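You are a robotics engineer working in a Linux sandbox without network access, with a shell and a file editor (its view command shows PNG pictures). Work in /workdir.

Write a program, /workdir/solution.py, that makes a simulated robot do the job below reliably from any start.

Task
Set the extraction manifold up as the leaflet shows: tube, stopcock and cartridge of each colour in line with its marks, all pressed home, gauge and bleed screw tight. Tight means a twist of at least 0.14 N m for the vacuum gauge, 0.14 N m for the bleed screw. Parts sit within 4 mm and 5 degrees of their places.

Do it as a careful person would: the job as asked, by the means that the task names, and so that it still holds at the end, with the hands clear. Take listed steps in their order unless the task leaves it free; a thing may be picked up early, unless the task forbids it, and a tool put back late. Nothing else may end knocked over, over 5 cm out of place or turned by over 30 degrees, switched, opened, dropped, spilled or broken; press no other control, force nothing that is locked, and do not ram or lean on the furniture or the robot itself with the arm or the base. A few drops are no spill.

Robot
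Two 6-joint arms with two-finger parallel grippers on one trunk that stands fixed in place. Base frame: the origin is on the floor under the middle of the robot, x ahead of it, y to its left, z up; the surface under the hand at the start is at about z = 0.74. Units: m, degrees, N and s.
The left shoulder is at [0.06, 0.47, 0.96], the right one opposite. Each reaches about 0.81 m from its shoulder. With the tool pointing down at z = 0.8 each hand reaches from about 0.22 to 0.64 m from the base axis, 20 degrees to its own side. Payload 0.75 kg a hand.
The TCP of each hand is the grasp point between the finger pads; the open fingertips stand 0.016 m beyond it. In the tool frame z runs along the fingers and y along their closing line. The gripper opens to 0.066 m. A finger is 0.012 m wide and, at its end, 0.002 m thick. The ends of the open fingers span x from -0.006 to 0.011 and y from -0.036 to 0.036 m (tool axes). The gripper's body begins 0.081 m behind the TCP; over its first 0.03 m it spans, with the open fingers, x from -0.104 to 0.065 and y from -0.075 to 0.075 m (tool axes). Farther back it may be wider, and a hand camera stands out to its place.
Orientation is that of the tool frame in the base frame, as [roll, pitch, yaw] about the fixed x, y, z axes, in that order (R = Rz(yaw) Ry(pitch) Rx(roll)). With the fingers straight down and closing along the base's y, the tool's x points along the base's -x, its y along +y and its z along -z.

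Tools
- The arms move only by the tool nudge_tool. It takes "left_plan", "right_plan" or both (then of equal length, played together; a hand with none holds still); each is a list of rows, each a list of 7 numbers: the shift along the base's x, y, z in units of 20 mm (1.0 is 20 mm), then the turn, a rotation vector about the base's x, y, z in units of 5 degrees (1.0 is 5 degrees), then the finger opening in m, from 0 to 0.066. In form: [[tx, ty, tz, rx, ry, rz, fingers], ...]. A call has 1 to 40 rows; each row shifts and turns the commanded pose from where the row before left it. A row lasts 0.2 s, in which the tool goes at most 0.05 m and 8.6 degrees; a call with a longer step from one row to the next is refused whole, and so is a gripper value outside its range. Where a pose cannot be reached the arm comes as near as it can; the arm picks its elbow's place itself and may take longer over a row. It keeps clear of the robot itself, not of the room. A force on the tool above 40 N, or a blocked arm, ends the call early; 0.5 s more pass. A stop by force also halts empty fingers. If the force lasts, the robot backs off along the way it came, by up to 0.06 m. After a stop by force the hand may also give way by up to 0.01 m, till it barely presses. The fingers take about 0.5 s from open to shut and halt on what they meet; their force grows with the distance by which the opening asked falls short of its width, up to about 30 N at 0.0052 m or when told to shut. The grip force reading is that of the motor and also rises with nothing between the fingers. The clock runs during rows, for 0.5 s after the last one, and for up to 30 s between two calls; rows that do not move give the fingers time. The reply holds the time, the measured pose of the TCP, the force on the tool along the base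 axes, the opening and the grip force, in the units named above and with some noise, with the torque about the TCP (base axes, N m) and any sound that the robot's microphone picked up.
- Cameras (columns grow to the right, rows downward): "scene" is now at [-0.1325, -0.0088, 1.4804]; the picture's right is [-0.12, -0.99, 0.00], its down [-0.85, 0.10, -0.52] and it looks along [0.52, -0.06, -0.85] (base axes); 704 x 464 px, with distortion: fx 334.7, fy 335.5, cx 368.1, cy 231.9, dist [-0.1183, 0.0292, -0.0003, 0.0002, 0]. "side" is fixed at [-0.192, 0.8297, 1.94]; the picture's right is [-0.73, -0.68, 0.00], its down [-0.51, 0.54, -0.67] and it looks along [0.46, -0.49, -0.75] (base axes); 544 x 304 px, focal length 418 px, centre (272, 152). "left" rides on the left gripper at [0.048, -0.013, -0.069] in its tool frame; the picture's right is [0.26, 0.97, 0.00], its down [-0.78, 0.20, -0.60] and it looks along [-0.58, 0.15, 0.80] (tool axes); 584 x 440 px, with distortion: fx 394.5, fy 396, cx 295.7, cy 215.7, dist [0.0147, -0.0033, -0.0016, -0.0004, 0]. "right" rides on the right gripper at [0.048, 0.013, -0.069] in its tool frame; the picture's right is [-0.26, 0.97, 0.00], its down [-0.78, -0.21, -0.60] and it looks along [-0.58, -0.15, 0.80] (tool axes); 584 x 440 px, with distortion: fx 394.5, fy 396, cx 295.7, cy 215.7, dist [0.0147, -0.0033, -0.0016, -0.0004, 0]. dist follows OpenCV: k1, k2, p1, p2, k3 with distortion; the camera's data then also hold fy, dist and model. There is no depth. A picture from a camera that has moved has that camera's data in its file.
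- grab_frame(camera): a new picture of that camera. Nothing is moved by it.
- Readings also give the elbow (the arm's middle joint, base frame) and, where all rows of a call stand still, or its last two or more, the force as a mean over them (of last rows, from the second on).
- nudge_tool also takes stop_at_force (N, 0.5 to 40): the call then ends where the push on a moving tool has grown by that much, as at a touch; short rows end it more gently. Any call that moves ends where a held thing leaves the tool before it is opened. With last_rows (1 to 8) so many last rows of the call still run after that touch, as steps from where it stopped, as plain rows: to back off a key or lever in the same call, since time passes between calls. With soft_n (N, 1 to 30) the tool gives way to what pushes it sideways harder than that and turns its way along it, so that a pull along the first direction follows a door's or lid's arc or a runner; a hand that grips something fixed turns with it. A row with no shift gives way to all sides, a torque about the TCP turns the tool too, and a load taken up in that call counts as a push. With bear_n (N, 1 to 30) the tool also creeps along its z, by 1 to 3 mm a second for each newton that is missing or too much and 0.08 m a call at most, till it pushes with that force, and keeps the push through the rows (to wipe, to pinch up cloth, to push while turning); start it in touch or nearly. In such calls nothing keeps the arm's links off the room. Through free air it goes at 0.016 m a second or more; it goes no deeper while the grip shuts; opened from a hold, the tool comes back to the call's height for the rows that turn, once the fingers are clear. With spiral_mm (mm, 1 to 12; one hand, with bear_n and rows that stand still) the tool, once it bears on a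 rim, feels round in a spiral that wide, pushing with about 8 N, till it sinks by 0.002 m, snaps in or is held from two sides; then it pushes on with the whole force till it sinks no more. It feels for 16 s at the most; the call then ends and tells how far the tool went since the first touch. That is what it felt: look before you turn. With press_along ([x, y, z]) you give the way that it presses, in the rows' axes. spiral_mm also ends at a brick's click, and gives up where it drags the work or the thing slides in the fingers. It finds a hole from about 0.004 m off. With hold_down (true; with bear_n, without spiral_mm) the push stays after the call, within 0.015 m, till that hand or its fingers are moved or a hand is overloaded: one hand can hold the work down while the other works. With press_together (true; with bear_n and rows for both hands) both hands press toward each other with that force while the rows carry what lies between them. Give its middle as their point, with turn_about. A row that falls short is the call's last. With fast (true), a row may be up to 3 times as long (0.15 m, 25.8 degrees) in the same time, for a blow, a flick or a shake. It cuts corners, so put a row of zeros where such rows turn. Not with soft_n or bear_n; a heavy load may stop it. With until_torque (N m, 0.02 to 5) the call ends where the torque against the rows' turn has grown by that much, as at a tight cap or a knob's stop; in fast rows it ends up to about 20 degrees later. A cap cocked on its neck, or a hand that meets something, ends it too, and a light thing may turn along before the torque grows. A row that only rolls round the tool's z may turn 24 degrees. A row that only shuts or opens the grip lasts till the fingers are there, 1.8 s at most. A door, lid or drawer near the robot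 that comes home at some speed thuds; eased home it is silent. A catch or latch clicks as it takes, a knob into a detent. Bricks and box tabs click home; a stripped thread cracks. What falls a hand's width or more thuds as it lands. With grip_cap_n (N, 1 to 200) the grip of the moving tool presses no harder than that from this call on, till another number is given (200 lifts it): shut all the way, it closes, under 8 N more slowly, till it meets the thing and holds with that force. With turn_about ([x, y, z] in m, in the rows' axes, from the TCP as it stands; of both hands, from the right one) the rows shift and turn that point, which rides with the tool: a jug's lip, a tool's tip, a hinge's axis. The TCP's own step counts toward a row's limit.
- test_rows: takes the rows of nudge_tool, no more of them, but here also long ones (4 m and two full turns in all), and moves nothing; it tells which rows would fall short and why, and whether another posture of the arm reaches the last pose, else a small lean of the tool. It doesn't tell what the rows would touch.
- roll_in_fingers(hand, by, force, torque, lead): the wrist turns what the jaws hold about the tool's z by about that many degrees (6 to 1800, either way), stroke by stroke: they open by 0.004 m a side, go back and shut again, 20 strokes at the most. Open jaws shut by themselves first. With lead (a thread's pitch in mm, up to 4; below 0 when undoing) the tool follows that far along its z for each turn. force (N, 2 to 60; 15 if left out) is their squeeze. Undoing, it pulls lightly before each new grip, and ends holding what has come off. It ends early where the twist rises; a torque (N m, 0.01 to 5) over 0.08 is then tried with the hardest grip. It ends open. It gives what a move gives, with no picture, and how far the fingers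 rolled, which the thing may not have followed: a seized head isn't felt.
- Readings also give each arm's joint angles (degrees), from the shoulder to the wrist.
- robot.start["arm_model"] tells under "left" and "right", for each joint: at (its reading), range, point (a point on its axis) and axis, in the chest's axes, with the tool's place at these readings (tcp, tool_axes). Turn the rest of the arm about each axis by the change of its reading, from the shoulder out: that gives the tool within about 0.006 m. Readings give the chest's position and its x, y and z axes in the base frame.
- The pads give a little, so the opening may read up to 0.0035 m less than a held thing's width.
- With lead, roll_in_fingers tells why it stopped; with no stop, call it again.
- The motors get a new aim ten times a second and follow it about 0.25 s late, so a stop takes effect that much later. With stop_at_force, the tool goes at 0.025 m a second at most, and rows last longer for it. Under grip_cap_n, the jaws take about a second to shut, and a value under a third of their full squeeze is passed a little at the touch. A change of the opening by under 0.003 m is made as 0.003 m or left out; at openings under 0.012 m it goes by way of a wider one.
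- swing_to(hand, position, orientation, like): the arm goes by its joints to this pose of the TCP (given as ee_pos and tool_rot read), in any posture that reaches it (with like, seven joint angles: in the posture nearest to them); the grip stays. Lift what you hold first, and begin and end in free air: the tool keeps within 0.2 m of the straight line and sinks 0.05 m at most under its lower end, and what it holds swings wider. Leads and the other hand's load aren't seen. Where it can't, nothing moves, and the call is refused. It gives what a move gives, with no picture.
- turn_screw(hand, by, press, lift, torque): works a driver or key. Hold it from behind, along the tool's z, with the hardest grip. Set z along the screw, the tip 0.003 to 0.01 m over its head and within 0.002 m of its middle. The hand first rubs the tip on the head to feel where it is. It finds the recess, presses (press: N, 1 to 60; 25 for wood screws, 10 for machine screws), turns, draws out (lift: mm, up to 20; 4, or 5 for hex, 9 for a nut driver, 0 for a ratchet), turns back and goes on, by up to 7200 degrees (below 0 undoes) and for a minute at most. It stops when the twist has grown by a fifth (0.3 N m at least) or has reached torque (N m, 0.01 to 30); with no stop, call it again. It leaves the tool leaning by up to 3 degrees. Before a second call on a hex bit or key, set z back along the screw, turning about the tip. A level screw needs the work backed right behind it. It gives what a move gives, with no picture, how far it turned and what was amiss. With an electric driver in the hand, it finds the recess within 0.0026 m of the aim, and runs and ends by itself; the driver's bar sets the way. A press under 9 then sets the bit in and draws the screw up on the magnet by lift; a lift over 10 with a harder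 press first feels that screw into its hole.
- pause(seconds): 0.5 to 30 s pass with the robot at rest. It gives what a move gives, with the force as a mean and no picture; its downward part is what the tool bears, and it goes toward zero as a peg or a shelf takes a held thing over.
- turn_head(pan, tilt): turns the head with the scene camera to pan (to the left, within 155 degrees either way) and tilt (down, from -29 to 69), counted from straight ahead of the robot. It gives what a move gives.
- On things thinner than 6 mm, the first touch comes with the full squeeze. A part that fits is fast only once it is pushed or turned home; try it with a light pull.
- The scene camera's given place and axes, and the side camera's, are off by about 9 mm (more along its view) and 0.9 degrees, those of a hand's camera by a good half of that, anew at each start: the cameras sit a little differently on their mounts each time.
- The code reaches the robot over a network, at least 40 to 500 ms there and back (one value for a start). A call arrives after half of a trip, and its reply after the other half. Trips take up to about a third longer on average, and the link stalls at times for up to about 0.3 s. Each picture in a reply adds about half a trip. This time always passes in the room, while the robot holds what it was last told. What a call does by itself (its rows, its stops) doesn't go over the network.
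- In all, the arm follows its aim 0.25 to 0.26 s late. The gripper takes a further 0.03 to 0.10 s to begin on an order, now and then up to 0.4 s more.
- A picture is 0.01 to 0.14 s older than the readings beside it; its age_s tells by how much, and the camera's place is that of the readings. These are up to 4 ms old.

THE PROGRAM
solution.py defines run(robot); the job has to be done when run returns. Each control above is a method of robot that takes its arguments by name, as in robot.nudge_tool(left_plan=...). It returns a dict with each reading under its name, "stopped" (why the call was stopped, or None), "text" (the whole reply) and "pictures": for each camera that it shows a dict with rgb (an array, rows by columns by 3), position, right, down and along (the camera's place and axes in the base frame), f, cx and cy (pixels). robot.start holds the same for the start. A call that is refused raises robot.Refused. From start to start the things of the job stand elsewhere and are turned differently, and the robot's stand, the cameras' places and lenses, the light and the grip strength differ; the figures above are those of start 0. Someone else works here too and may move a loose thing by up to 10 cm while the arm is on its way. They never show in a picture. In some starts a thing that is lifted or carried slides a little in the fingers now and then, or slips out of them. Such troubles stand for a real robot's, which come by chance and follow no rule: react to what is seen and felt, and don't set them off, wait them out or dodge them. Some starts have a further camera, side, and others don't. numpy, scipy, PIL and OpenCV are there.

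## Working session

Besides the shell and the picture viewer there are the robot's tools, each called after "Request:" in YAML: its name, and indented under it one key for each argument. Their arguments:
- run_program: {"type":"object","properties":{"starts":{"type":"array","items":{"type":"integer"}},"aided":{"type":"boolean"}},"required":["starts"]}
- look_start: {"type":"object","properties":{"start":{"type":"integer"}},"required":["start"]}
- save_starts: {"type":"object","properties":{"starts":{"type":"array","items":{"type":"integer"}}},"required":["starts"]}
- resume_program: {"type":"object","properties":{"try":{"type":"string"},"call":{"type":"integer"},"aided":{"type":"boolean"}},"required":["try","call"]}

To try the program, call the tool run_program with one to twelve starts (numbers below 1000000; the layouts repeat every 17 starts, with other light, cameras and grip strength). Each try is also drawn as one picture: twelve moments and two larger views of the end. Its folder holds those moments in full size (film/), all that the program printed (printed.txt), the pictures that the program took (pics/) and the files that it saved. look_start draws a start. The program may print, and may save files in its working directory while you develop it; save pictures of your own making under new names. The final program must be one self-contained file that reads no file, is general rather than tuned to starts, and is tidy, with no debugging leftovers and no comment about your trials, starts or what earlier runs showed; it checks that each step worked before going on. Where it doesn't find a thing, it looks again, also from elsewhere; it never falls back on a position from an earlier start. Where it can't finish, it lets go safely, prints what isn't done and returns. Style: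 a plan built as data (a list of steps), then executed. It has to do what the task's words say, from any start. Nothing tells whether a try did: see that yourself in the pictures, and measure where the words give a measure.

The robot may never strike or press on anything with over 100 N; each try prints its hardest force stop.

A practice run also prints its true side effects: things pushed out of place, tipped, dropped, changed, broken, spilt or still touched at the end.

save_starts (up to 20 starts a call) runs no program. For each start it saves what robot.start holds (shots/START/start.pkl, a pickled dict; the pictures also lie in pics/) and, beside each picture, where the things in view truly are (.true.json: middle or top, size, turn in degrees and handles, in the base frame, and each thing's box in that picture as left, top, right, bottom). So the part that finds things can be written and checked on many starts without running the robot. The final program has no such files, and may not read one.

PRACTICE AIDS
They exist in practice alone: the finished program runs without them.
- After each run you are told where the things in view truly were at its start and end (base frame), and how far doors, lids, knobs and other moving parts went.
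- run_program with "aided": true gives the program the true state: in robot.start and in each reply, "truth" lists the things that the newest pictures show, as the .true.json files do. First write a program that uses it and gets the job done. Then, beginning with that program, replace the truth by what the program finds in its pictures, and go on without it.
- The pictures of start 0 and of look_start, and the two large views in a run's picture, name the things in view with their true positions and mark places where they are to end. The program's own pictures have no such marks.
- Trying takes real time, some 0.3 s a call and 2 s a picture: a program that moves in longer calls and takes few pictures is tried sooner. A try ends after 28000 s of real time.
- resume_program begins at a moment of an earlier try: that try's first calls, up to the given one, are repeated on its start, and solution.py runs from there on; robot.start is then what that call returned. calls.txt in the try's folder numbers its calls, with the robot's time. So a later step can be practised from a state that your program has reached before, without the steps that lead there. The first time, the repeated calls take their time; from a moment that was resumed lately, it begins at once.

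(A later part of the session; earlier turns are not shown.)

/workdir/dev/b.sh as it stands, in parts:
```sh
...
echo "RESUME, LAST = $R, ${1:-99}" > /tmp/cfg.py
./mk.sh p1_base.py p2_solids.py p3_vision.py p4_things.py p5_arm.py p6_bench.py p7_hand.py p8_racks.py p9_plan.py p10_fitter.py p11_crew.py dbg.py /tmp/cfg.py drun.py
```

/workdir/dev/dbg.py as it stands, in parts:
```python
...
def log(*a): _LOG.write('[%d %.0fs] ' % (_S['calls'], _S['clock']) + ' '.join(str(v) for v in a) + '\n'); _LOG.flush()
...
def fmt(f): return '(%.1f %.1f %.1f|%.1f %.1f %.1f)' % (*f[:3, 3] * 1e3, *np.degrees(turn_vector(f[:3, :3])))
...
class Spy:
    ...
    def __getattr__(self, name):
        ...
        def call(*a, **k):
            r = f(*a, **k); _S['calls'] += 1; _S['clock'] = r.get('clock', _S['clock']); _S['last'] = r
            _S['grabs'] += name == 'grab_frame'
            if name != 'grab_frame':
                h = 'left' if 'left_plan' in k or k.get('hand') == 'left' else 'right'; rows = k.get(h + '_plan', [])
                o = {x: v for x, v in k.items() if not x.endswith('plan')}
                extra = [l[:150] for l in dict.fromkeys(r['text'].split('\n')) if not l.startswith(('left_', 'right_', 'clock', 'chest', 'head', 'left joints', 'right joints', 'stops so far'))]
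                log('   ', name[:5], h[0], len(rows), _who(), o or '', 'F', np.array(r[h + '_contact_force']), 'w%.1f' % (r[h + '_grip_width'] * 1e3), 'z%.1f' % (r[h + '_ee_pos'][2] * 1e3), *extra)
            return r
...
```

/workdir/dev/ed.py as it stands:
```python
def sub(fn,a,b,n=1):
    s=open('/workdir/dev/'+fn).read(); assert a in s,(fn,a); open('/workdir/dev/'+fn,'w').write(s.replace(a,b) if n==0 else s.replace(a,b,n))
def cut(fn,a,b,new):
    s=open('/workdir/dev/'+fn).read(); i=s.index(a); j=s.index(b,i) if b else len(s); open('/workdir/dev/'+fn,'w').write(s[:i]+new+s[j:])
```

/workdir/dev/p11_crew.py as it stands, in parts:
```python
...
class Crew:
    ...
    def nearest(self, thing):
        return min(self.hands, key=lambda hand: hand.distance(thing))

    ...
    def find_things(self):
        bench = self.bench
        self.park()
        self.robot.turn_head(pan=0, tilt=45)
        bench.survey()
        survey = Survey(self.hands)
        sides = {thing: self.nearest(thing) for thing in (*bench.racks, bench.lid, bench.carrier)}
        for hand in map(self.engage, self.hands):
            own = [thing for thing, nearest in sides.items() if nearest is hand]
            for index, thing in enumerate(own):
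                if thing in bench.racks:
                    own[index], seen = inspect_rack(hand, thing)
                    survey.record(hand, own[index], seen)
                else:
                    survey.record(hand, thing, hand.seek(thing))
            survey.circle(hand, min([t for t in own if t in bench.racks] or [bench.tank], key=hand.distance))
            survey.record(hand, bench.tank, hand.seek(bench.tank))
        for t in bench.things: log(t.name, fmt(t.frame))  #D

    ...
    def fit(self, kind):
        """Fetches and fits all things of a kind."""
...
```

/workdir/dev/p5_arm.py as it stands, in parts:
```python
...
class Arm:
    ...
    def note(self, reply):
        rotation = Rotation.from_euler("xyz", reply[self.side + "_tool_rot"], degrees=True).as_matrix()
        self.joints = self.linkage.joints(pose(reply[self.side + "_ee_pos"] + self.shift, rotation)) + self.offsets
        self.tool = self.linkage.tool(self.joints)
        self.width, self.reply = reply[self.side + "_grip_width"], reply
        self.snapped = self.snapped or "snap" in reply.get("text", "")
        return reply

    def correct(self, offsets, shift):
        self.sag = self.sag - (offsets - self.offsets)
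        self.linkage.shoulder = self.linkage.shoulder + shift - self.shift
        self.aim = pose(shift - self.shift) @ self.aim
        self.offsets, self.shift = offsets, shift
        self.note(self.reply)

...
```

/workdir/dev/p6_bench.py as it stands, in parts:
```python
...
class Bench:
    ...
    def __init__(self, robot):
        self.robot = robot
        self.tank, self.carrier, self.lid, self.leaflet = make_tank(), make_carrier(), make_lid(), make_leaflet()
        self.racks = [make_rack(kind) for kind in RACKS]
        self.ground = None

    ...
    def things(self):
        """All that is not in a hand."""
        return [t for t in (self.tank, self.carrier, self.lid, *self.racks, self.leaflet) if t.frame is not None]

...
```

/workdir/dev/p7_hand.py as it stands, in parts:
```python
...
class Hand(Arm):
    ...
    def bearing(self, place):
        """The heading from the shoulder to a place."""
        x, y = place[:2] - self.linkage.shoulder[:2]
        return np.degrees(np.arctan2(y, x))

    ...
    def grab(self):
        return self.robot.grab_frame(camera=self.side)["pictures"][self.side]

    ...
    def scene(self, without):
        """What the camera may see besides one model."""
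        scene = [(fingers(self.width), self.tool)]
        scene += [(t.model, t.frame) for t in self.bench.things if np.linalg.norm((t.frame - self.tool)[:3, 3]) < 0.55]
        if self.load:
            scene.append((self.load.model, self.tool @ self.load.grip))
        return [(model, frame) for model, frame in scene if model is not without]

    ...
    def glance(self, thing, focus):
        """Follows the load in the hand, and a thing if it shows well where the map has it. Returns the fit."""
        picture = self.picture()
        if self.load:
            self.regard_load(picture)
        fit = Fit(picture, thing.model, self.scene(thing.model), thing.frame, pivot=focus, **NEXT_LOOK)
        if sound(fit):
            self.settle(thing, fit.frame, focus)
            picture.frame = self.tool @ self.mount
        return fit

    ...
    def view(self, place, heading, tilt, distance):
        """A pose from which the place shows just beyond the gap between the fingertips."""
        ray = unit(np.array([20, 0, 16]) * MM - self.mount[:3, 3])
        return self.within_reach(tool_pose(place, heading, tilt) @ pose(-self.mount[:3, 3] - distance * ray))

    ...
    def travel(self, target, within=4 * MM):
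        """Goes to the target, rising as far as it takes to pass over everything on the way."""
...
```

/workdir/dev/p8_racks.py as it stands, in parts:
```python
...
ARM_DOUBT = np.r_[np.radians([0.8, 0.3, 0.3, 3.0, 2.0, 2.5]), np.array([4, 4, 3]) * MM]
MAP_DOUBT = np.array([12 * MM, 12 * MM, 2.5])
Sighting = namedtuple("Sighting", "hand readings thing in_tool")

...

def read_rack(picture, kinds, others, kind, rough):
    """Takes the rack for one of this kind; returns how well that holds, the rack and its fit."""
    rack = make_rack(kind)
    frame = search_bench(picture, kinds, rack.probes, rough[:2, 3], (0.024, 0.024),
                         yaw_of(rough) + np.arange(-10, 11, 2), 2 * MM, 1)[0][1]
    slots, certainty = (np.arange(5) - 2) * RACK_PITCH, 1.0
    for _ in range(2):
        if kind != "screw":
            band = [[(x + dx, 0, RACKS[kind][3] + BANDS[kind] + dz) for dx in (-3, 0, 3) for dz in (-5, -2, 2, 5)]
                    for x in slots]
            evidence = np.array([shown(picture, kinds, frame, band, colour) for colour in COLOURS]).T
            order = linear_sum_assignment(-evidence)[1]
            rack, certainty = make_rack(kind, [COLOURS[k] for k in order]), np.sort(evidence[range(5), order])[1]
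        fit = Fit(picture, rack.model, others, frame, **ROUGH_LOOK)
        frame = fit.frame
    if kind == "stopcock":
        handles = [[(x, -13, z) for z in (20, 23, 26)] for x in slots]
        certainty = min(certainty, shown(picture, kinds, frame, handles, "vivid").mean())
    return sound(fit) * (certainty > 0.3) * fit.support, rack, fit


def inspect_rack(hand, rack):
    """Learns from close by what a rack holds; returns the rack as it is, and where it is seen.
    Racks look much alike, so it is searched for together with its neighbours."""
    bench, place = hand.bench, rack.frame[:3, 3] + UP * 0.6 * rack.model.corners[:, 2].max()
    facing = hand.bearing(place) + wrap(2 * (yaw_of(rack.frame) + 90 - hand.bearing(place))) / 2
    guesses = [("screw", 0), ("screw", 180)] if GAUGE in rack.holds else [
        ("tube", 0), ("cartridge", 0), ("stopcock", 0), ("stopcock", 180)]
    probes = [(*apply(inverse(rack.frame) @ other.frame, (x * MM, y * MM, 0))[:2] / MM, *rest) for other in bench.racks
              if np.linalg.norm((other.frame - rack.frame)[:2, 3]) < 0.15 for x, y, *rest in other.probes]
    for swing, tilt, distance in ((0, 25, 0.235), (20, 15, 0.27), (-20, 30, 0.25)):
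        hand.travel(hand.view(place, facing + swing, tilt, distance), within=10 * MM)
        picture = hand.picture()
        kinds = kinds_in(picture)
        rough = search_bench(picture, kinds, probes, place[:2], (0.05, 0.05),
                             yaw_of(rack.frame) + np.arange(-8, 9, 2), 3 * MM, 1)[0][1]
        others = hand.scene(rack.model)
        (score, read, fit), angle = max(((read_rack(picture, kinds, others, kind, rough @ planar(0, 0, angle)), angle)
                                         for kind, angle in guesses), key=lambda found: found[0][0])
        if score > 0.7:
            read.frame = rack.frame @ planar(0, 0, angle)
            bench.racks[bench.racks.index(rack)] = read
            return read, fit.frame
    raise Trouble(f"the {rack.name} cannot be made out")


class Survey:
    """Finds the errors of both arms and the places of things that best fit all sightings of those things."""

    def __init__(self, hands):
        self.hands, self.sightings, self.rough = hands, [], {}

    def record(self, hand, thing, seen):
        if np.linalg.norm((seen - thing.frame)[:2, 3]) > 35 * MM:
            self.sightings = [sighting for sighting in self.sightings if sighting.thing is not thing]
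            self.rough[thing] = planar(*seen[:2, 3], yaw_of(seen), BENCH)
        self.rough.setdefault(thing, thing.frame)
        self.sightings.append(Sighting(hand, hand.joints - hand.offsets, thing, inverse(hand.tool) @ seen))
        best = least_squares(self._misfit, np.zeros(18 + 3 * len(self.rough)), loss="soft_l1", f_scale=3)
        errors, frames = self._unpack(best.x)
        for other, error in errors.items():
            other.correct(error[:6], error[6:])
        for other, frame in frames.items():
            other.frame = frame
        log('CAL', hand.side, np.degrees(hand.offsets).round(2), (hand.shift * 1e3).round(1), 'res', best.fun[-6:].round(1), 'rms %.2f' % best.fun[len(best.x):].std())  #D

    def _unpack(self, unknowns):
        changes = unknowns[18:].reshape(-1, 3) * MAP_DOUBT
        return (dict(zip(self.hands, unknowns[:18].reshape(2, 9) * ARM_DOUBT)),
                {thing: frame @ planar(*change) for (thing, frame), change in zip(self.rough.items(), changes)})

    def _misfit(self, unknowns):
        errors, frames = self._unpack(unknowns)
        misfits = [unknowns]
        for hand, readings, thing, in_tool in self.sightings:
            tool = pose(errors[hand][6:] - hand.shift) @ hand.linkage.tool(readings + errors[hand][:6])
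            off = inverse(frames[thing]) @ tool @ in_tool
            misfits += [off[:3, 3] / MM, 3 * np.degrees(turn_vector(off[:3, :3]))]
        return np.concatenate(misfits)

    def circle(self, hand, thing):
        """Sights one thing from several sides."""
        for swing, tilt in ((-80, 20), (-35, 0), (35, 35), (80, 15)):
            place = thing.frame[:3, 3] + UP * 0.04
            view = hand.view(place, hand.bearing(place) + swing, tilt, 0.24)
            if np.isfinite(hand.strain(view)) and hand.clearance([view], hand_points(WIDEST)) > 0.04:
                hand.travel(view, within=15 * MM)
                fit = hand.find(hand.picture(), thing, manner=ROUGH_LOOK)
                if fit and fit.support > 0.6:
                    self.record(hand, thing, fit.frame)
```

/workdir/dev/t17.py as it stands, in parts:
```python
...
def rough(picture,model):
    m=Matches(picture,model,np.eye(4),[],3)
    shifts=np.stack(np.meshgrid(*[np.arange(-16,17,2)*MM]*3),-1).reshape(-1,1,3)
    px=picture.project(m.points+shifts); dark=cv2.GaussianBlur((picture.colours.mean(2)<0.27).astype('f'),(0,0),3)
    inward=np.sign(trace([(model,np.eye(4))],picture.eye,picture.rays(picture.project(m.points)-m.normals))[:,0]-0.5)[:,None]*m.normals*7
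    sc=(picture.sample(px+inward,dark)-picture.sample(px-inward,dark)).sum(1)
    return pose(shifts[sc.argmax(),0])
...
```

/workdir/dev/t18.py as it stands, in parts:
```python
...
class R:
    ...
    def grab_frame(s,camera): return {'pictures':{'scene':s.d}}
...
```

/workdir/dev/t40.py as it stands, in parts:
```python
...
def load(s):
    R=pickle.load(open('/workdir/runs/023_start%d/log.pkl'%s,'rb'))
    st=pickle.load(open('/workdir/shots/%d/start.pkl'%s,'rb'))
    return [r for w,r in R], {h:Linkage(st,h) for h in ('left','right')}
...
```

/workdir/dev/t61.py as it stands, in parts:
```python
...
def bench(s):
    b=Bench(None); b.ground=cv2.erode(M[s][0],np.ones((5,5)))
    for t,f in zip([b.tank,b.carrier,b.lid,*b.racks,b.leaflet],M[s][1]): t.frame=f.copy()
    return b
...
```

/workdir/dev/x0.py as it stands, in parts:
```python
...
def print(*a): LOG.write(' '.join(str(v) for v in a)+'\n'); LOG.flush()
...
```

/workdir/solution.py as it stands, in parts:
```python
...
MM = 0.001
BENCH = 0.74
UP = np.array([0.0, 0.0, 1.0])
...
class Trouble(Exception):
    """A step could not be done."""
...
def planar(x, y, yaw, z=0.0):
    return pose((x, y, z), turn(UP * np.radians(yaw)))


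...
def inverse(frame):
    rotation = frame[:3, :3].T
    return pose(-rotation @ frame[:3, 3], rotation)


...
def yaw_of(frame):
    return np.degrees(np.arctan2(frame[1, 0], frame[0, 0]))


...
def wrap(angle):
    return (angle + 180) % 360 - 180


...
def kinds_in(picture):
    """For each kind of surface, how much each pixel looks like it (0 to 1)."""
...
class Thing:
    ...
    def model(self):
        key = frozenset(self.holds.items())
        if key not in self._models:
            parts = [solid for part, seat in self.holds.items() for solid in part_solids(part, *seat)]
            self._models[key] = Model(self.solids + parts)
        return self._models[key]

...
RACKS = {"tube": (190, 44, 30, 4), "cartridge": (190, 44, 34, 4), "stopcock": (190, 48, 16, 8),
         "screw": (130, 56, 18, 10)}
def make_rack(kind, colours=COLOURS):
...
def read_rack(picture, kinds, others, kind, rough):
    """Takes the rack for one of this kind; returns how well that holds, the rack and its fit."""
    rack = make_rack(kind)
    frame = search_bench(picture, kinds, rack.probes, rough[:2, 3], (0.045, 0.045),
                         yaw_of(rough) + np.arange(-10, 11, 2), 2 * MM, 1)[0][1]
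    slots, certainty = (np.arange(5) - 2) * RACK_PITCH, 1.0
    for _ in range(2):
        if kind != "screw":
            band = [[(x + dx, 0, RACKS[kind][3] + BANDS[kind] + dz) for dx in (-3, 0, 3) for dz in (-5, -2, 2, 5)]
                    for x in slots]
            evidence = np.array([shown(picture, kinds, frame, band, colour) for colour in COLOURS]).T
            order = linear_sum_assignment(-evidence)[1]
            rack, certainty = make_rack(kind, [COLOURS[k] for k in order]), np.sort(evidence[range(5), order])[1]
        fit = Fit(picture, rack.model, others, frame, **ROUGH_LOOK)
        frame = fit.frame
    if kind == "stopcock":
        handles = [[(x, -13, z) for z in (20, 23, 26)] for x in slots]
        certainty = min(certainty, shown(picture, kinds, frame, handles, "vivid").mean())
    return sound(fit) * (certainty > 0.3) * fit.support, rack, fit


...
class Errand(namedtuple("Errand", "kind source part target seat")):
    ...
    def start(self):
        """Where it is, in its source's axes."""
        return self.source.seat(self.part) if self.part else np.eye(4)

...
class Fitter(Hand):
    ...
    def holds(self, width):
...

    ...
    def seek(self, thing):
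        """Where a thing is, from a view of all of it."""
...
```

View /tmp/a.png

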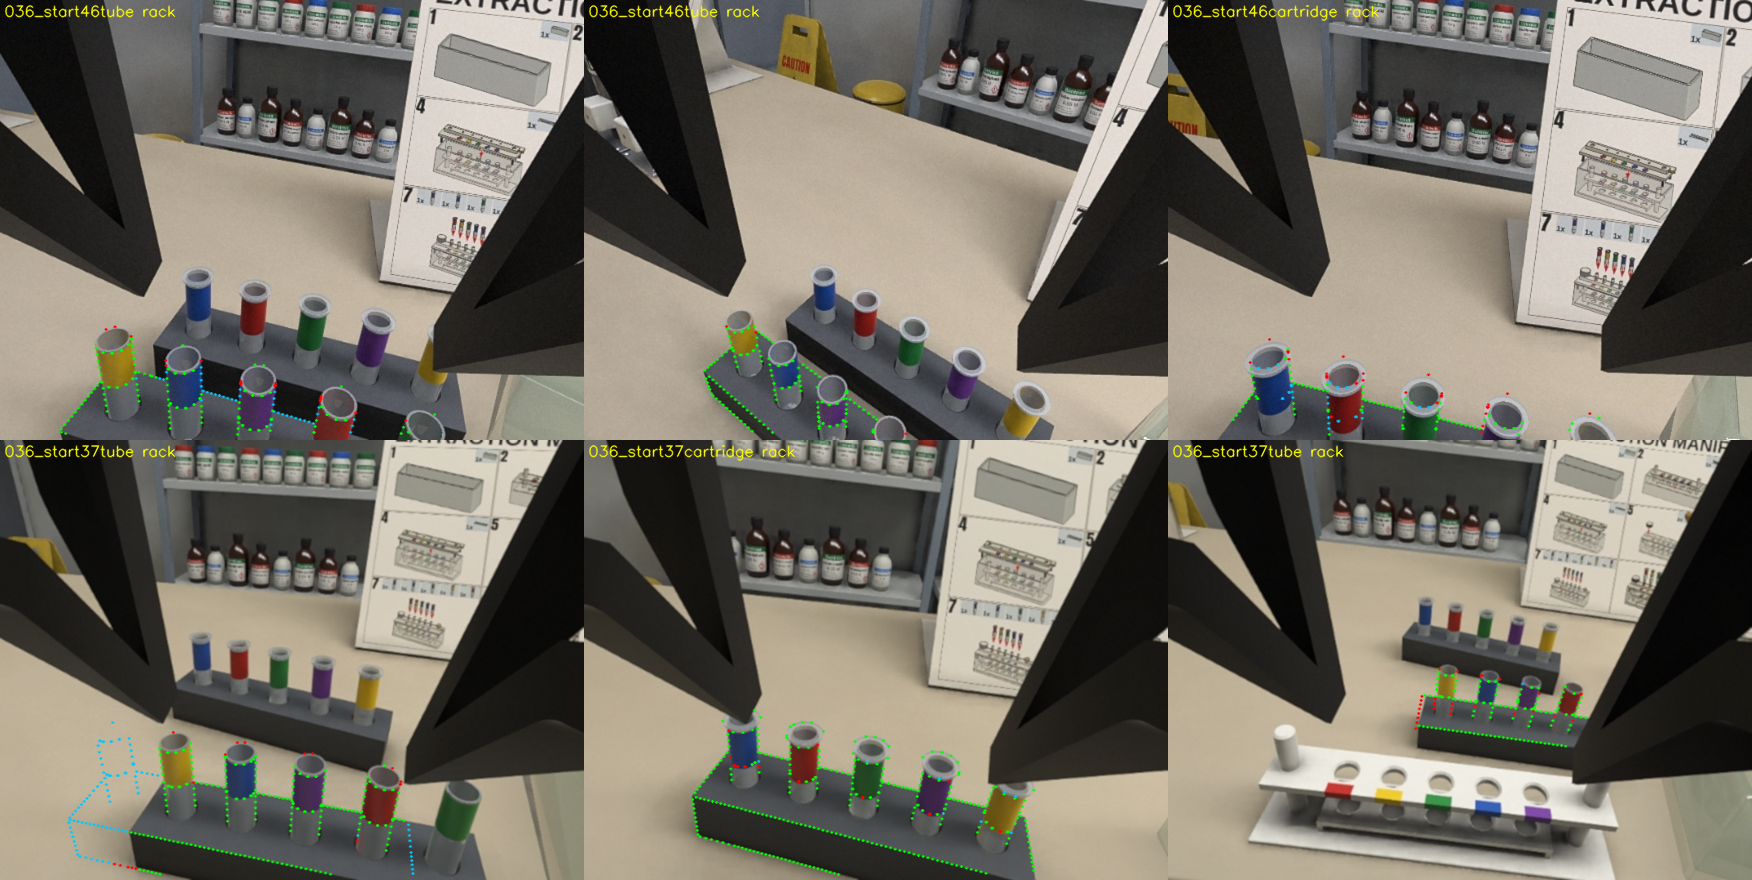

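```bash
cd /workdir/dev; cp bak9/p8_racks.py .; cat > /tmp/e.py <<'E'
from ed import *
sub('p8_racks.py','''MAP_DOUBT = np.array([12 * MM, 12 * MM, 2.5])
''','''# How far the scene camera's map may be off as a whole, and each thing on it (x, y, yaw).
MAP_DOUBT, PLACE_DOUBT = np.array([14 * MM, 12 * MM, 0.7]), np.array([7 * MM, 7 * MM, 2.5])
''')
sub('p8_racks.py','(0.045, 0.045),\n','(reach, reach),\n')
sub('p8_racks.py','def read_rack(picture, kinds, others, kind, rough):','def read_rack(picture, kinds, others, kind, rough, reach):')
sub('p8_racks.py','np.sort(evidence[range(5), order])[1]','evidence[range(5), order].min()')
cut('p8_racks.py','def inspect_rack','    def _misfit','''class Survey:
    """Finds the errors of both arms and the places of things that best fit all sightings of those things."""

    def __init__(self, bench, hands):
        self.bench, self.hands, self.sightings, self.kinds = bench, hands, [], set(RACKS)
        self.rough = {thing: thing.frame for thing in bench.things}

    def read(self, hand, rack):
        """Learns from close by what a rack holds."""
        place, middle = rack.frame[:3, 3], UP * 0.6 * rack.model.corners[:, 2].max()
        facing = hand.bearing(place) + wrap(2 * (yaw_of(rack.frame) + 90 - hand.bearing(place))) / 2
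        guesses = [(kind, angle) for kind in self.kinds for angle in (0, 180)[:1 + (kind in ("stopcock", "screw"))]]
        for swing, tilt, distance, reach in RACK_VIEWS:
            hand.travel(hand.view(place + middle, facing + swing, tilt, distance), within=10 * MM)
            picture = hand.picture()
            kinds, others = kinds_in(picture), hand.scene(rack.model)
            (score, read, fit), kind, angle = max(
                ((read_rack(picture, kinds, others, kind, rack.frame @ planar(0, 0, angle), reach), kind, angle)
                 for kind, angle in guesses), key=lambda found: (found[0][0], found[0][2].support))
            log('READ', rack.name, kind, '%.2f' % score, fmt(inverse(rack.frame @ planar(0, 0, angle)) @ fit.frame))  #D
            if score > 0.72:
                self.kinds.remove(kind)
                read.frame, self.rough[read] = rack.frame @ planar(0, 0, angle), self.rough.pop(rack) @ planar(0, 0, angle)
                self.bench.racks[self.bench.racks.index(rack)] = read
                return self.record(hand, read, fit.frame)
            place = fit.frame[:3, 3] if fit.support > 0.6 else rack.frame[:3, 3]
        raise Trouble(f"the {rack.name} cannot be made out")

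    def record(self, hand, thing, seen):
        if np.linalg.norm((seen - thing.frame)[:2, 3]) > (35 if self.sightings else 60) * MM:
            self.sightings = [sighting for sighting in self.sightings if sighting.thing is not thing]
            self.rough[thing] = planar(*seen[:2, 3], yaw_of(seen), BENCH) @ inverse(thing.frame) @ self.rough[thing]
        self.sightings.append(Sighting(hand, hand.joints - hand.offsets, thing, inverse(hand.tool) @ seen))
        best = least_squares(self._misfit, np.zeros(21 + 3 * len(self.rough)), loss="soft_l1", f_scale=3)
        errors, frames = self._unpack(best.x)
        for other, error in errors.items():
            other.correct(error[:6], error[6:])
        for other, frame in frames.items():
            other.frame = frame
        log('CAL', hand.side, thing.name, np.degrees(hand.offsets).round(2), (hand.shift * 1e3).round(1), 'map', best.x[18:21].round(1), 'own', best.x[21:].reshape(-1, 3)[list(frames).index(thing)].round(1), 'res', best.fun[-6:].round(1), 'rms %.2f' % best.fun[len(best.x):].std())  #D

    def _unpack(self, unknowns):
        whole, changes = planar(*unknowns[18:21] * MAP_DOUBT), unknowns[21:].reshape(-1, 3) * PLACE_DOUBT
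        return (dict(zip(self.hands, unknowns[:18].reshape(2, 9) * ARM_DOUBT)),
                {thing: whole @ frame @ planar(*change) for (thing, frame), change in zip(self.rough.items(), changes)})

''')
sub('p8_racks.py','Sighting = namedtuple','''# From where a rack is looked at, one try after the other: swing, tilt, distance, and how far it is searched for.
RACK_VIEWS = ((0, 25, 0.25, 0.03), (0, 20, 0.27, 0.04), (20, 15, 0.27, 0.04), (-20, 30, 0.25, 0.06))
Sighting = namedtuple''')
cut('p11_crew.py','        bench.survey()\n','        for t in bench.things: log','''        bench.survey()
        survey = Survey(bench, self.hands)
        sides = {thing: self.nearest(thing) for thing in (bench.lid, bench.carrier, *bench.racks)}
        for hand in map(self.engage, self.hands):
            for thing in [bench.tank] + [thing for thing, nearest in sides.items() if nearest is hand]:
                if thing.is_rack:
                    survey.read(hand, thing)
                else:
                    survey.record(hand, thing, hand.seek(thing))
            racks = [rack for rack in bench.racks if self.nearest(rack) is hand and rack not in sides]
            survey.circle(hand, min(racks or [bench.tank], key=hand.distance))
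''')
sub('p6_bench.py','''        picture = self.picture()
        kinds = kinds_in(picture)
        bare, missing''','''        picture, self.racks = self.picture(), [make_rack(kind) for kind in RACKS]
        kinds = kinds_in(picture)
        bare, missing''')
sub('p6_bench.py','''        self.racks = [make_rack(kind) for kind in RACKS]
        self.ground = None''','''        self.racks, self.ground = [], None''')
# snap heard between calls; tug as proof
sub('p7_hand.py','''        return self.robot.grab_frame(camera=self.side)["pictures"][self.side]''','''        reply = self.robot.grab_frame(camera=self.side)
        self.listen(reply)
        return reply["pictures"][self.side]''')
sub('p5_arm.py','''        self.snapped = self.snapped or "snap" in reply.get("text", "")
        return reply
''','''        self.listen(reply)
        return reply

    def listen(self, reply):
        self.snapped = self.snapped or "snap" in reply.get("text", "")
''')
sub('dbg.py',"            if name != 'grab_frame':","            if name == 'grab_frame' and 'heard' in r['text']: log('GRAB HEARD', [l for l in r['text'].split('\\n') if 'heard' in l])\n            if name != 'grab_frame':")
E
PYTHONPATH=. python /tmp/e.py; ./b.sh 1; grep -c . ../solution.py; grep -h -i 'heard' /workdir/runs/036_start35/log.txt | head -3 | cut -c1-250; python - <<'E'
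import pickle,glob
d=pickle.load(open(sorted(glob.glob('/workdir/shots/*/start.pkl'))[0],'rb')); print(repr(d['text'][:600]))
E
```

```text
1956
[553 1434s]     nudge r 6 push<snap_in<insert<deliver  F [ 0.6 -0.6 21.2] w10.6 z879.9 heard: snap
[579 1485s]     nudge r 6 push<snap_in<insert<deliver  F [-1.2 -3.3 21.3] w10.7 z882.1 heard: snap
[604 1530s]     nudge r 6 push<snap_in<insert<deliver  F [ 5.   7.2 23.4] w10.7 z882.1 heard: snap
'clock: 0.0\nleft_ee_pos: [0.3653, 0.6635, 0.9734]\nleft_tool_rot: [-179.0, -1.8, 180.0]\nleft_contact_force: [0.4, -0.1, 0.3]\nleft_torque: [0.01, -0.03, -0.01]\nleft_grip_width: 0.066\nleft_finger_force: 0.1\nleft_joint angles: [-32.3, 4.0, 0.0, 101.9, -0.2, 76.2, -32.3]\nleft_elbow: [0.1278, 0.5131, 1.255]\nright_ee_pos: [0.3577, -0.2162, 1.0293]\nright_tool_rot: [-179.6, -0.5, -179.9]\nright_contact_force: [-1.1, -0.5, -0.3]\nright_torque: [-0.06, 0.01, -0.02]\nright_grip_width: 0.066\nright_finger_force: 0.0\nright_joint angles: [40.4, 6.7, 0.0, 87.5, 0.1, 86.5, 40.3]\nright_elbow: [0.132, -0.409, 1.2511]'
```

Request:
run_program:
  starts: [46,37,34,49,40,45,52,55]
  aided: true

```text
start 46: the program ran to its end; ended at 105 s after 37 calls; force stops 0; side effects: none; picture: runs/037_start46/film.png
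truly, at the start (base frame, m): manifold tank middle [0.507, 0.029, 0.787], turned -110.0 degrees; tube carrier middle [0.332, 0.316, 0.782], turned -90.0 degrees; manifold lid middle [0.328, -0.173, 0.765], turned -104.0 degrees; red collection tube middle [0.456, 0.272, 0.781], turned -90.0 degrees; yellow collection tube middle [0.456, 0.383, 0.781], turned -90.0 degrees; green collection tube middle [0.455, 0.235, 0.781], turned -90.0 degrees; blue collection tube middle [0.456, 0.346, 0.781], turned -90.0 degrees; purple collection tube middle [0.456, 0.309, 0.781], turned -90.0 degrees; red stopcock middle [0.456, -0.232, 0.766], turned -89.0 degrees; red cartridge middle [0.518, 0.33, 0.781], turned -90.0 degrees; yellow stopcock middle [0.457, -0.269, 0.766], turned -89.0 degrees; yellow cartridge middle [0.517, 0.219, 0.781], turned -90.0 degrees; green stopcock middle [0.455, -0.158, 0.766], turned -89.0 degrees; green cartridge middle [0.518, 0.293, 0.781], turned -90.0 degrees; blue stopcock middle [0.458, -0.306, 0.766], turned -89.0 degrees; blue cartridge middle [0.518, 0.367, 0.781], turned -90.0 degrees
truly, at the end (base frame, m): manifold tank middle [0.507, 0.029, 0.787], turned -110.0 degrees; tube carrier middle [0.332, 0.316, 0.782], turned -90.0 degrees; manifold lid middle [0.328, -0.173, 0.765], turned -104.0 degrees; red collection tube middle [0.456, 0.272, 0.781], turned -90.0 degrees; yellow collection tube middle [0.456, 0.383, 0.781], turned -90.0 degrees; green collection tube middle [0.455, 0.235, 0.781], turned -90.0 degrees; blue collection tube middle [0.456, 0.346, 0.781], turned -90.0 degrees; purple collection tube middle [0.456, 0.309, 0.781], turned -90.0 degrees; red stopcock middle [0.456, -0.232, 0.766], turned -89.0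 degrees; red cartridge middle [0.518, 0.33, 0.781], turned -90.0 degrees; yellow stopcock middle [0.457, -0.269, 0.766], turned -89.0 degrees; yellow cartridge middle [0.517, 0.219, 0.781], turned -90.0 degrees; green stopcock middle [0.455, -0.158, 0.766], turned -89.0 degrees; green cartridge middle [0.518, 0.293, 0.781], turned -90.0 degrees; blue stopcock middle [0.458, -0.306, 0.766], turned -89.0 degrees; blue cartridge middle [0.518, 0.367, 0.781], turned -90.0 degrees

start 37: the program ran to its end; ended at 179 s after 80 calls; force stops 0; side effects: none; picture: runs/037_start37/film.png
truly, at the start (base frame, m): manifold tank middle [0.423, 0.066, 0.787], turned 169.0 degrees; tube carrier middle [0.314, 0.318, 0.782], turned -91.0 degrees; manifold lid middle [0.345, -0.202, 0.765], turned 80.0 degrees; red collection tube middle [0.409, 0.211, 0.781], turned -92.0 degrees; yellow collection tube middle [0.414, 0.322, 0.781], turned -92.0 degrees; green collection tube middle [0.408, 0.174, 0.781], turned -92.0 degrees; blue collection tube middle [0.412, 0.285, 0.781], turned -92.0 degrees; purple collection tube middle [0.411, 0.248, 0.781], turned -92.0 degrees; red stopcock middle [0.473, -0.22, 0.766], turned -88.0 degrees; red cartridge middle [0.547, 0.323, 0.781], turned -102.0 degrees; yellow stopcock middle [0.475, -0.257, 0.766], turned -88.0 degrees; yellow cartridge middle [0.524, 0.214, 0.781], turned -102.0 degrees; green stopcock middle [0.471, -0.146, 0.766], turned -88.0 degrees; green cartridge middle [0.539, 0.287, 0.781], turned -102.0 degrees; blue stopcock middle [0.476, -0.294, 0.766], turned -88.0 degrees; blue cartridge middle [0.555, 0.359, 0.781], turned -102.0 degrees
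truly, at the end (base frame, m): manifold tank middle [0.423, 0.066, 0.787], turned 169.0 degrees; tube carrier middle [0.314, 0.318, 0.782], turned -91.0 degrees; manifold lid middle [0.345, -0.202, 0.765], turned 80.0 degrees; red collection tube middle [0.409, 0.211, 0.781], turned -92.0 degrees; yellow collection tube middle [0.414, 0.322, 0.781], turned -92.0 degrees; green collection tube middle [0.408, 0.174, 0.781], turned -92.0 degrees; blue collection tube middle [0.412, 0.285, 0.781], turned -92.0 degrees; purple collection tube middle [0.411, 0.248, 0.781], turned -92.0 degrees; red stopcock middle [0.473, -0.22, 0.766], turned -88.0 degrees; red cartridge middle [0.547, 0.323, 0.781], turned -102.0 degrees; yellow stopcock middle [0.475, -0.257, 0.766], turned -88.0 degrees; yellow cartridge middle [0.524, 0.214, 0.781], turned -102.0 degrees; green stopcock middle [0.471, -0.146, 0.766], turned -88.0 degrees; green cartridge middle [0.539, 0.287, 0.781], turned -102.0 degrees; blue stopcock middle [0.476, -0.294, 0.766], turned -88.0 degrees; blue cartridge middle [0.555, 0.359, 0.781], turned -102.0 degrees
failed in find the things the tank was not found

start 34: the program ran to its end; ended at 98 s after 37 calls; force stops 0; side effects: none; picture: runs/037_start34/film.png
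truly, at the start (base frame, m): manifold tank middle [0.427, -0.066, 0.787], turned -105.0 degrees; tube carrier middle [0.434, 0.249, 0.782], turned -80.0 degrees; manifold lid middle [0.406, -0.397, 0.765], turned -91.0 degrees; red collection tube middle [0.573, 0.169, 0.781], turned -76.0 degrees; yellow collection tube middle [0.547, 0.277, 0.781], turned -76.0 degrees; green collection tube middle [0.582, 0.133, 0.781], turned -76.0 degrees; blue collection tube middle [0.556, 0.241, 0.781], turned -76.0 degrees; purple collection tube middle [0.565, 0.205, 0.781], turned -76.0 degrees; red stopcock middle [0.56, -0.278, 0.766], turned -90.0 degrees; red cartridge middle [0.666, 0.257, 0.781], turned -86.0 degrees; yellow stopcock middle [0.561, -0.315, 0.766], turned -90.0 degrees; yellow cartridge middle [0.673, 0.146, 0.781], turned -86.0 degrees; green stopcock middle [0.56, -0.204, 0.766], turned -90.0 degrees; green cartridge middle [0.668, 0.22, 0.781], turned -86.0 degrees; blue stopcock middle [0.561, -0.352, 0.766], turned -90.0 degrees; blue cartridge middle [0.664, 0.293, 0.781], turned -86.0 degrees
truly, at the end (base frame, m): manifold tank middle [0.427, -0.066, 0.787], turned -105.0 degrees; tube carrier middle [0.434, 0.249, 0.782], turned -80.0 degrees; manifold lid middle [0.406, -0.397, 0.765], turned -91.0 degrees; red collection tube middle [0.573, 0.169, 0.781], turned -76.0 degrees; yellow collection tube middle [0.547, 0.277, 0.781], turned -76.0 degrees; green collection tube middle [0.582, 0.133, 0.781], turned -76.0 degrees; blue collection tube middle [0.556, 0.241, 0.781], turned -76.0 degrees; purple collection tube middle [0.565, 0.205, 0.781], turned -76.0 degrees; red stopcock middle [0.56, -0.278, 0.766], turned -90.0 degrees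; red cartridge middle [0.666, 0.257, 0.781], turned -86.0 degrees; yellow stopcock middle [0.561, -0.315, 0.766], turned -90.0 degrees; yellow cartridge middle [0.673, 0.146, 0.781], turned -86.0 degrees; green stopcock middle [0.56, -0.204, 0.766], turned -90.0 degrees; green cartridge middle [0.668, 0.22, 0.781], turned -86.0 degrees; blue stopcock middle [0.561, -0.352, 0.766], turned -90.0 degrees; blue cartridge middle [0.664, 0.293, 0.781], turned -86.0 degrees

start 49: the program ran to its end; ended at 338 s after 120 calls; force stops 0; side effects: none; picture: runs/037_start49/film.png
truly, at the start (base frame, m): manifold tank middle [0.589, -0.06, 0.787], turned 84.0 degrees; tube carrier middle [0.326, 0.31, 0.782], turned -92.0 degrees; manifold lid middle [0.354, -0.284, 0.765], turned -93.0 degrees; red collection tube middle [0.409, 0.192, 0.781], turned -95.0 degrees; yellow collection tube middle [0.42, 0.303, 0.781], turned -95.0 degrees; green collection tube middle [0.406, 0.156, 0.781], turned -95.0 degrees; blue collection tube middle [0.416, 0.266, 0.781], turned -95.0 degrees; purple collection tube middle [0.413, 0.229, 0.781], turned -95.0 degrees; red stopcock middle [0.486, -0.346, 0.766], turned -93.0 degrees; red cartridge middle [0.554, 0.249, 0.781], turned -57.0 degrees; yellow stopcock middle [0.484, -0.383, 0.766], turned -93.0 degrees; yellow cartridge middle [0.614, 0.155, 0.781], turned -57.0 degrees; green stopcock middle [0.49, -0.272, 0.766], turned -93.0 degrees; green cartridge middle [0.574, 0.218, 0.781], turned -57.0 degrees; blue stopcock middle [0.482, -0.42, 0.766], turned -93.0 degrees; blue cartridge middle [0.534, 0.28, 0.781], turned -57.0 degrees
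truly, at the end (base frame, m): manifold tank middle [0.589, -0.06, 0.787], turned 84.0 degrees; tube carrier middle [0.326, 0.31, 0.782], turned -92.0 degrees; manifold lid middle [0.354, -0.284, 0.765], turned -93.0 degrees; red collection tube middle [0.409, 0.192, 0.781], turned -95.0 degrees; yellow collection tube middle [0.42, 0.303, 0.781], turned -95.0 degrees; green collection tube middle [0.406, 0.156, 0.781], turned -95.0 degrees; blue collection tube middle [0.416, 0.266, 0.781], turned -95.0 degrees; purple collection tube middle [0.413, 0.229, 0.781], turned -95.0 degrees; red stopcock middle [0.486, -0.346, 0.766], turned -93.0 degrees; red cartridge middle [0.554, 0.249, 0.781], turned -57.0 degrees; yellow stopcock middle [0.484, -0.383, 0.766], turned -93.0 degrees; yellow cartridge middle [0.614, 0.155, 0.781], turned -57.0 degrees; green stopcock middle [0.49, -0.272, 0.766], turned -93.0 degrees; green cartridge middle [0.574, 0.218, 0.781], turned -57.0 degrees; blue stopcock middle [0.482, -0.42, 0.766], turned -93.0 degrees; blue cartridge middle [0.534, 0.28, 0.781], turned -57.0 degrees
failed in find the things the tank was not found

start 40: the program ran to its end; ended at 102 s after 37 calls; force stops 0; side effects: none; picture: runs/037_start40/film.png
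truly, at the start (base frame, m): manifold tank middle [0.491, -0.054, 0.787], turned -105.0 degrees; tube carrier middle [0.298, 0.302, 0.782], turned -95.0 degrees; manifold lid middle [0.283, -0.06, 0.765], turned 95.0 degrees; red collection tube middle [0.399, 0.226, 0.781], turned -101.0 degrees; yellow collection tube middle [0.419, 0.335, 0.781], turned -101.0 degrees; green collection tube middle [0.392, 0.189, 0.781], turned -101.0 degrees; blue collection tube middle [0.412, 0.298, 0.781], turned -101.0 degrees; purple collection tube middle [0.406, 0.262, 0.781], turned -101.0 degrees; red stopcock middle [0.391, -0.343, 0.766], turned -87.0 degrees; red cartridge middle [0.521, 0.257, 0.781], turned -68.0 degrees; yellow stopcock middle [0.393, -0.38, 0.766], turned -87.0 degrees; yellow cartridge middle [0.563, 0.155, 0.781], turned -68.0 degrees; green stopcock middle [0.387, -0.269, 0.766], turned -87.0 degrees; green cartridge middle [0.535, 0.223, 0.781], turned -68.0 degrees; blue stopcock middle [0.395, -0.417, 0.766], turned -87.0 degrees; blue cartridge middle [0.507, 0.292, 0.781], turned -68.0 degrees
truly, at the end (base frame, m): manifold tank middle [0.491, -0.054, 0.787], turned -105.0 degrees; tube carrier middle [0.298, 0.302, 0.782], turned -95.0 degrees; manifold lid middle [0.283, -0.06, 0.765], turned 95.0 degrees; red collection tube middle [0.399, 0.226, 0.781], turned -101.0 degrees; yellow collection tube middle [0.419, 0.335, 0.781], turned -101.0 degrees; green collection tube middle [0.392, 0.189, 0.781], turned -101.0 degrees; blue collection tube middle [0.412, 0.298, 0.781], turned -101.0 degrees; purple collection tube middle [0.406, 0.262, 0.781], turned -101.0 degrees; red stopcock middle [0.391, -0.343, 0.766], turned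 -87.0 degrees; red cartridge middle [0.521, 0.257, 0.781], turned -68.0 degrees; yellow stopcock middle [0.393, -0.38, 0.766], turned -87.0 degrees; yellow cartridge middle [0.563, 0.155, 0.781], turned -68.0 degrees; green stopcock middle [0.387, -0.269, 0.766], turned -87.0 degrees; green cartridge middle [0.535, 0.223, 0.781], turned -68.0 degrees; blue stopcock middle [0.395, -0.417, 0.766], turned -87.0 degrees; blue cartridge middle [0.507, 0.292, 0.781], turned -68.0 degrees

start 45: the program ran to its end; ended at 117 s after 37 calls; force stops 0; side effects: none; picture: runs/037_start45/film.png
truly, at the start (base frame, m): manifold tank middle [0.39, -0.026, 0.787], turned 5.0 degrees; tube carrier middle [0.44, 0.419, 0.782], turned -149.0 degrees; manifold lid middle [0.283, -0.254, 0.765], turned -95.0 degrees; red collection tube middle [0.302, 0.153, 0.781], turned -105.0 degrees; yellow collection tube middle [0.331, 0.26, 0.781], turned -105.0 degrees; green collection tube middle [0.292, 0.117, 0.781], turned -105.0 degrees; blue collection tube middle [0.321, 0.225, 0.781], turned -105.0 degrees; purple collection tube middle [0.312, 0.189, 0.781], turned -105.0 degrees; red stopcock middle [0.411, -0.302, 0.766], turned -104.0 degrees; red cartridge middle [0.557, 0.227, 0.781], turned -86.0 degrees; yellow stopcock middle [0.402, -0.337, 0.766], turned -104.0 degrees; yellow cartridge middle [0.564, 0.116, 0.781], turned -86.0 degrees; green stopcock middle [0.429, -0.23, 0.766], turned -104.0 degrees; green cartridge middle [0.56, 0.19, 0.781], turned -86.0 degrees; blue stopcock middle [0.392, -0.373, 0.766], turned -104.0 degrees; blue cartridge middle [0.555, 0.264, 0.781], turned -86.0 degrees
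truly, at the end (base frame, m): manifold tank middle [0.39, -0.026, 0.787], turned 5.0 degrees; tube carrier middle [0.44, 0.419, 0.782], turned -149.0 degrees; manifold lid middle [0.283, -0.254, 0.765], turned -95.0 degrees; red collection tube middle [0.302, 0.153, 0.781], turned -105.0 degrees; yellow collection tube middle [0.331, 0.26, 0.781], turned -105.0 degrees; green collection tube middle [0.292, 0.117, 0.781], turned -105.0 degrees; blue collection tube middle [0.321, 0.225, 0.781], turned -105.0 degrees; purple collection tube middle [0.312, 0.189, 0.781], turned -105.0 degrees; red stopcock middle [0.411, -0.302, 0.766], turned -104.0 degrees; red cartridge middle [0.557, 0.227, 0.781], turned -86.0 degrees; yellow stopcock middle [0.402, -0.337, 0.766], turned -104.0 degrees; yellow cartridge middle [0.564, 0.116, 0.781], turned -86.0 degrees; green stopcock middle [0.429, -0.23, 0.766], turned -104.0 degrees; green cartridge middle [0.56, 0.19, 0.781], turned -86.0 degrees; blue stopcock middle [0.392, -0.373, 0.766], turned -104.0 degrees; blue cartridge middle [0.555, 0.264, 0.781], turned -86.0 degrees

start 52: the program ran to its end; ended at 122 s after 41 calls; force stops 0; side effects: none; picture: runs/037_start52/film.png
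truly, at the start (base frame, m): manifold tank middle [0.61, -0.089, 0.787], turned 119.0 degrees; tube carrier middle [0.443, 0.08, 0.782], turned -90.0 degrees; manifold lid middle [0.438, -0.398, 0.765], turned -84.0 degrees; red collection tube middle [0.55, 0.176, 0.781], turned -119.0 degrees; yellow collection tube middle [0.603, 0.273, 0.781], turned -119.0 degrees; green collection tube middle [0.532, 0.143, 0.781], turned -119.0 degrees; blue collection tube middle [0.585, 0.241, 0.781], turned -119.0 degrees; purple collection tube middle [0.567, 0.208, 0.781], turned -119.0 degrees; red stopcock middle [0.56, -0.404, 0.766], turned -77.0 degrees; red cartridge middle [0.68, 0.251, 0.781], turned -82.0 degrees; yellow stopcock middle [0.568, -0.44, 0.766], turned -77.0 degrees; yellow cartridge middle [0.696, 0.141, 0.781], turned -82.0 degrees; green stopcock middle [0.543, -0.332, 0.766], turned -77.0 degrees; green cartridge middle [0.685, 0.214, 0.781], turned -82.0 degrees; blue stopcock middle [0.577, -0.476, 0.766], turned -77.0 degrees; blue cartridge middle [0.675, 0.287, 0.781], turned -82.0 degrees
truly, at the end (base frame, m): manifold tank middle [0.61, -0.089, 0.787], turned 119.0 degrees; tube carrier middle [0.443, 0.08, 0.782], turned -90.0 degrees; manifold lid middle [0.438, -0.398, 0.765], turned -84.0 degrees; red collection tube middle [0.55, 0.176, 0.781], turned -119.0 degrees; yellow collection tube middle [0.603, 0.273, 0.781], turned -119.0 degrees; green collection tube middle [0.532, 0.143, 0.781], turned -119.0 degrees; blue collection tube middle [0.585, 0.241, 0.781], turned -119.0 degrees; purple collection tube middle [0.567, 0.208, 0.781], turned -119.0 degrees; red stopcock middle [0.56, -0.404, 0.766], turned -77.0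 degrees; red cartridge middle [0.68, 0.251, 0.781], turned -82.0 degrees; yellow stopcock middle [0.568, -0.44, 0.766], turned -77.0 degrees; yellow cartridge middle [0.696, 0.141, 0.781], turned -82.0 degrees; green stopcock middle [0.543, -0.332, 0.766], turned -77.0 degrees; green cartridge middle [0.685, 0.214, 0.781], turned -82.0 degrees; blue stopcock middle [0.577, -0.476, 0.766], turned -77.0 degrees; blue cartridge middle [0.675, 0.287, 0.781], turned -82.0 degrees

start 55: the program ran to its end; ended at 225 s after 72 calls; force stops 0; side effects: none; picture: runs/037_start55/film.png
truly, at the start (base frame, m): manifold tank middle [0.464, -0.133, 0.787], turned -93.0 degrees; tube carrier middle [0.326, 0.245, 0.782], turned -97.0 degrees; manifold lid middle [0.302, -0.445, 0.765], turned -96.0 degrees; red collection tube middle [0.435, 0.142, 0.781], turned -85.0 degrees; yellow collection tube middle [0.424, 0.253, 0.781], turned -85.0 degrees; green collection tube middle [0.438, 0.105, 0.781], turned -85.0 degrees; blue collection tube middle [0.428, 0.216, 0.781], turned -85.0 degrees; purple collection tube middle [0.431, 0.179, 0.781], turned -85.0 degrees; red stopcock middle [0.434, -0.413, 0.766], turned -95.0 degrees; red cartridge middle [0.532, 0.189, 0.781], turned -105.0 degrees; yellow stopcock middle [0.431, -0.45, 0.766], turned -95.0 degrees; yellow cartridge middle [0.503, 0.082, 0.781], turned -105.0 degrees; green stopcock middle [0.44, -0.339, 0.766], turned -95.0 degrees; green cartridge middle [0.523, 0.154, 0.781], turned -105.0 degrees; blue stopcock middle [0.428, -0.487, 0.766], turned -95.0 degrees; blue cartridge middle [0.542, 0.225, 0.781], turned -105.0 degrees
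truly, at the end (base frame, m): manifold tank middle [0.464, -0.133, 0.787], turned -93.0 degrees; tube carrier middle [0.326, 0.245, 0.782], turned -97.0 degrees; manifold lid middle [0.302, -0.445, 0.765], turned -96.0 degrees; red collection tube middle [0.435, 0.142, 0.781], turned -85.0 degrees; yellow collection tube middle [0.424, 0.253, 0.781], turned -85.0 degrees; green collection tube middle [0.438, 0.105, 0.781], turned -85.0 degrees; blue collection tube middle [0.428, 0.216, 0.781], turned -85.0 degrees; purple collection tube middle [0.431, 0.179, 0.781], turned -85.0 degrees; red stopcock middle [0.434, -0.413, 0.766], turned -95.0 degrees; red cartridge middle [0.532, 0.189, 0.781], turned -105.0 degrees; yellow stopcock middle [0.431, -0.45, 0.766], turned -95.0 degrees; yellow cartridge middle [0.503, 0.082, 0.781], turned -105.0 degrees; green stopcock middle [0.44, -0.339, 0.766], turned -95.0 degrees; green cartridge middle [0.523, 0.154, 0.781], turned -105.0 degrees; blue stopcock middle [0.428, -0.487, 0.766], turned -95.0 degrees; blue cartridge middle [0.542, 0.225, 0.781], turned -105.0 degrees
```

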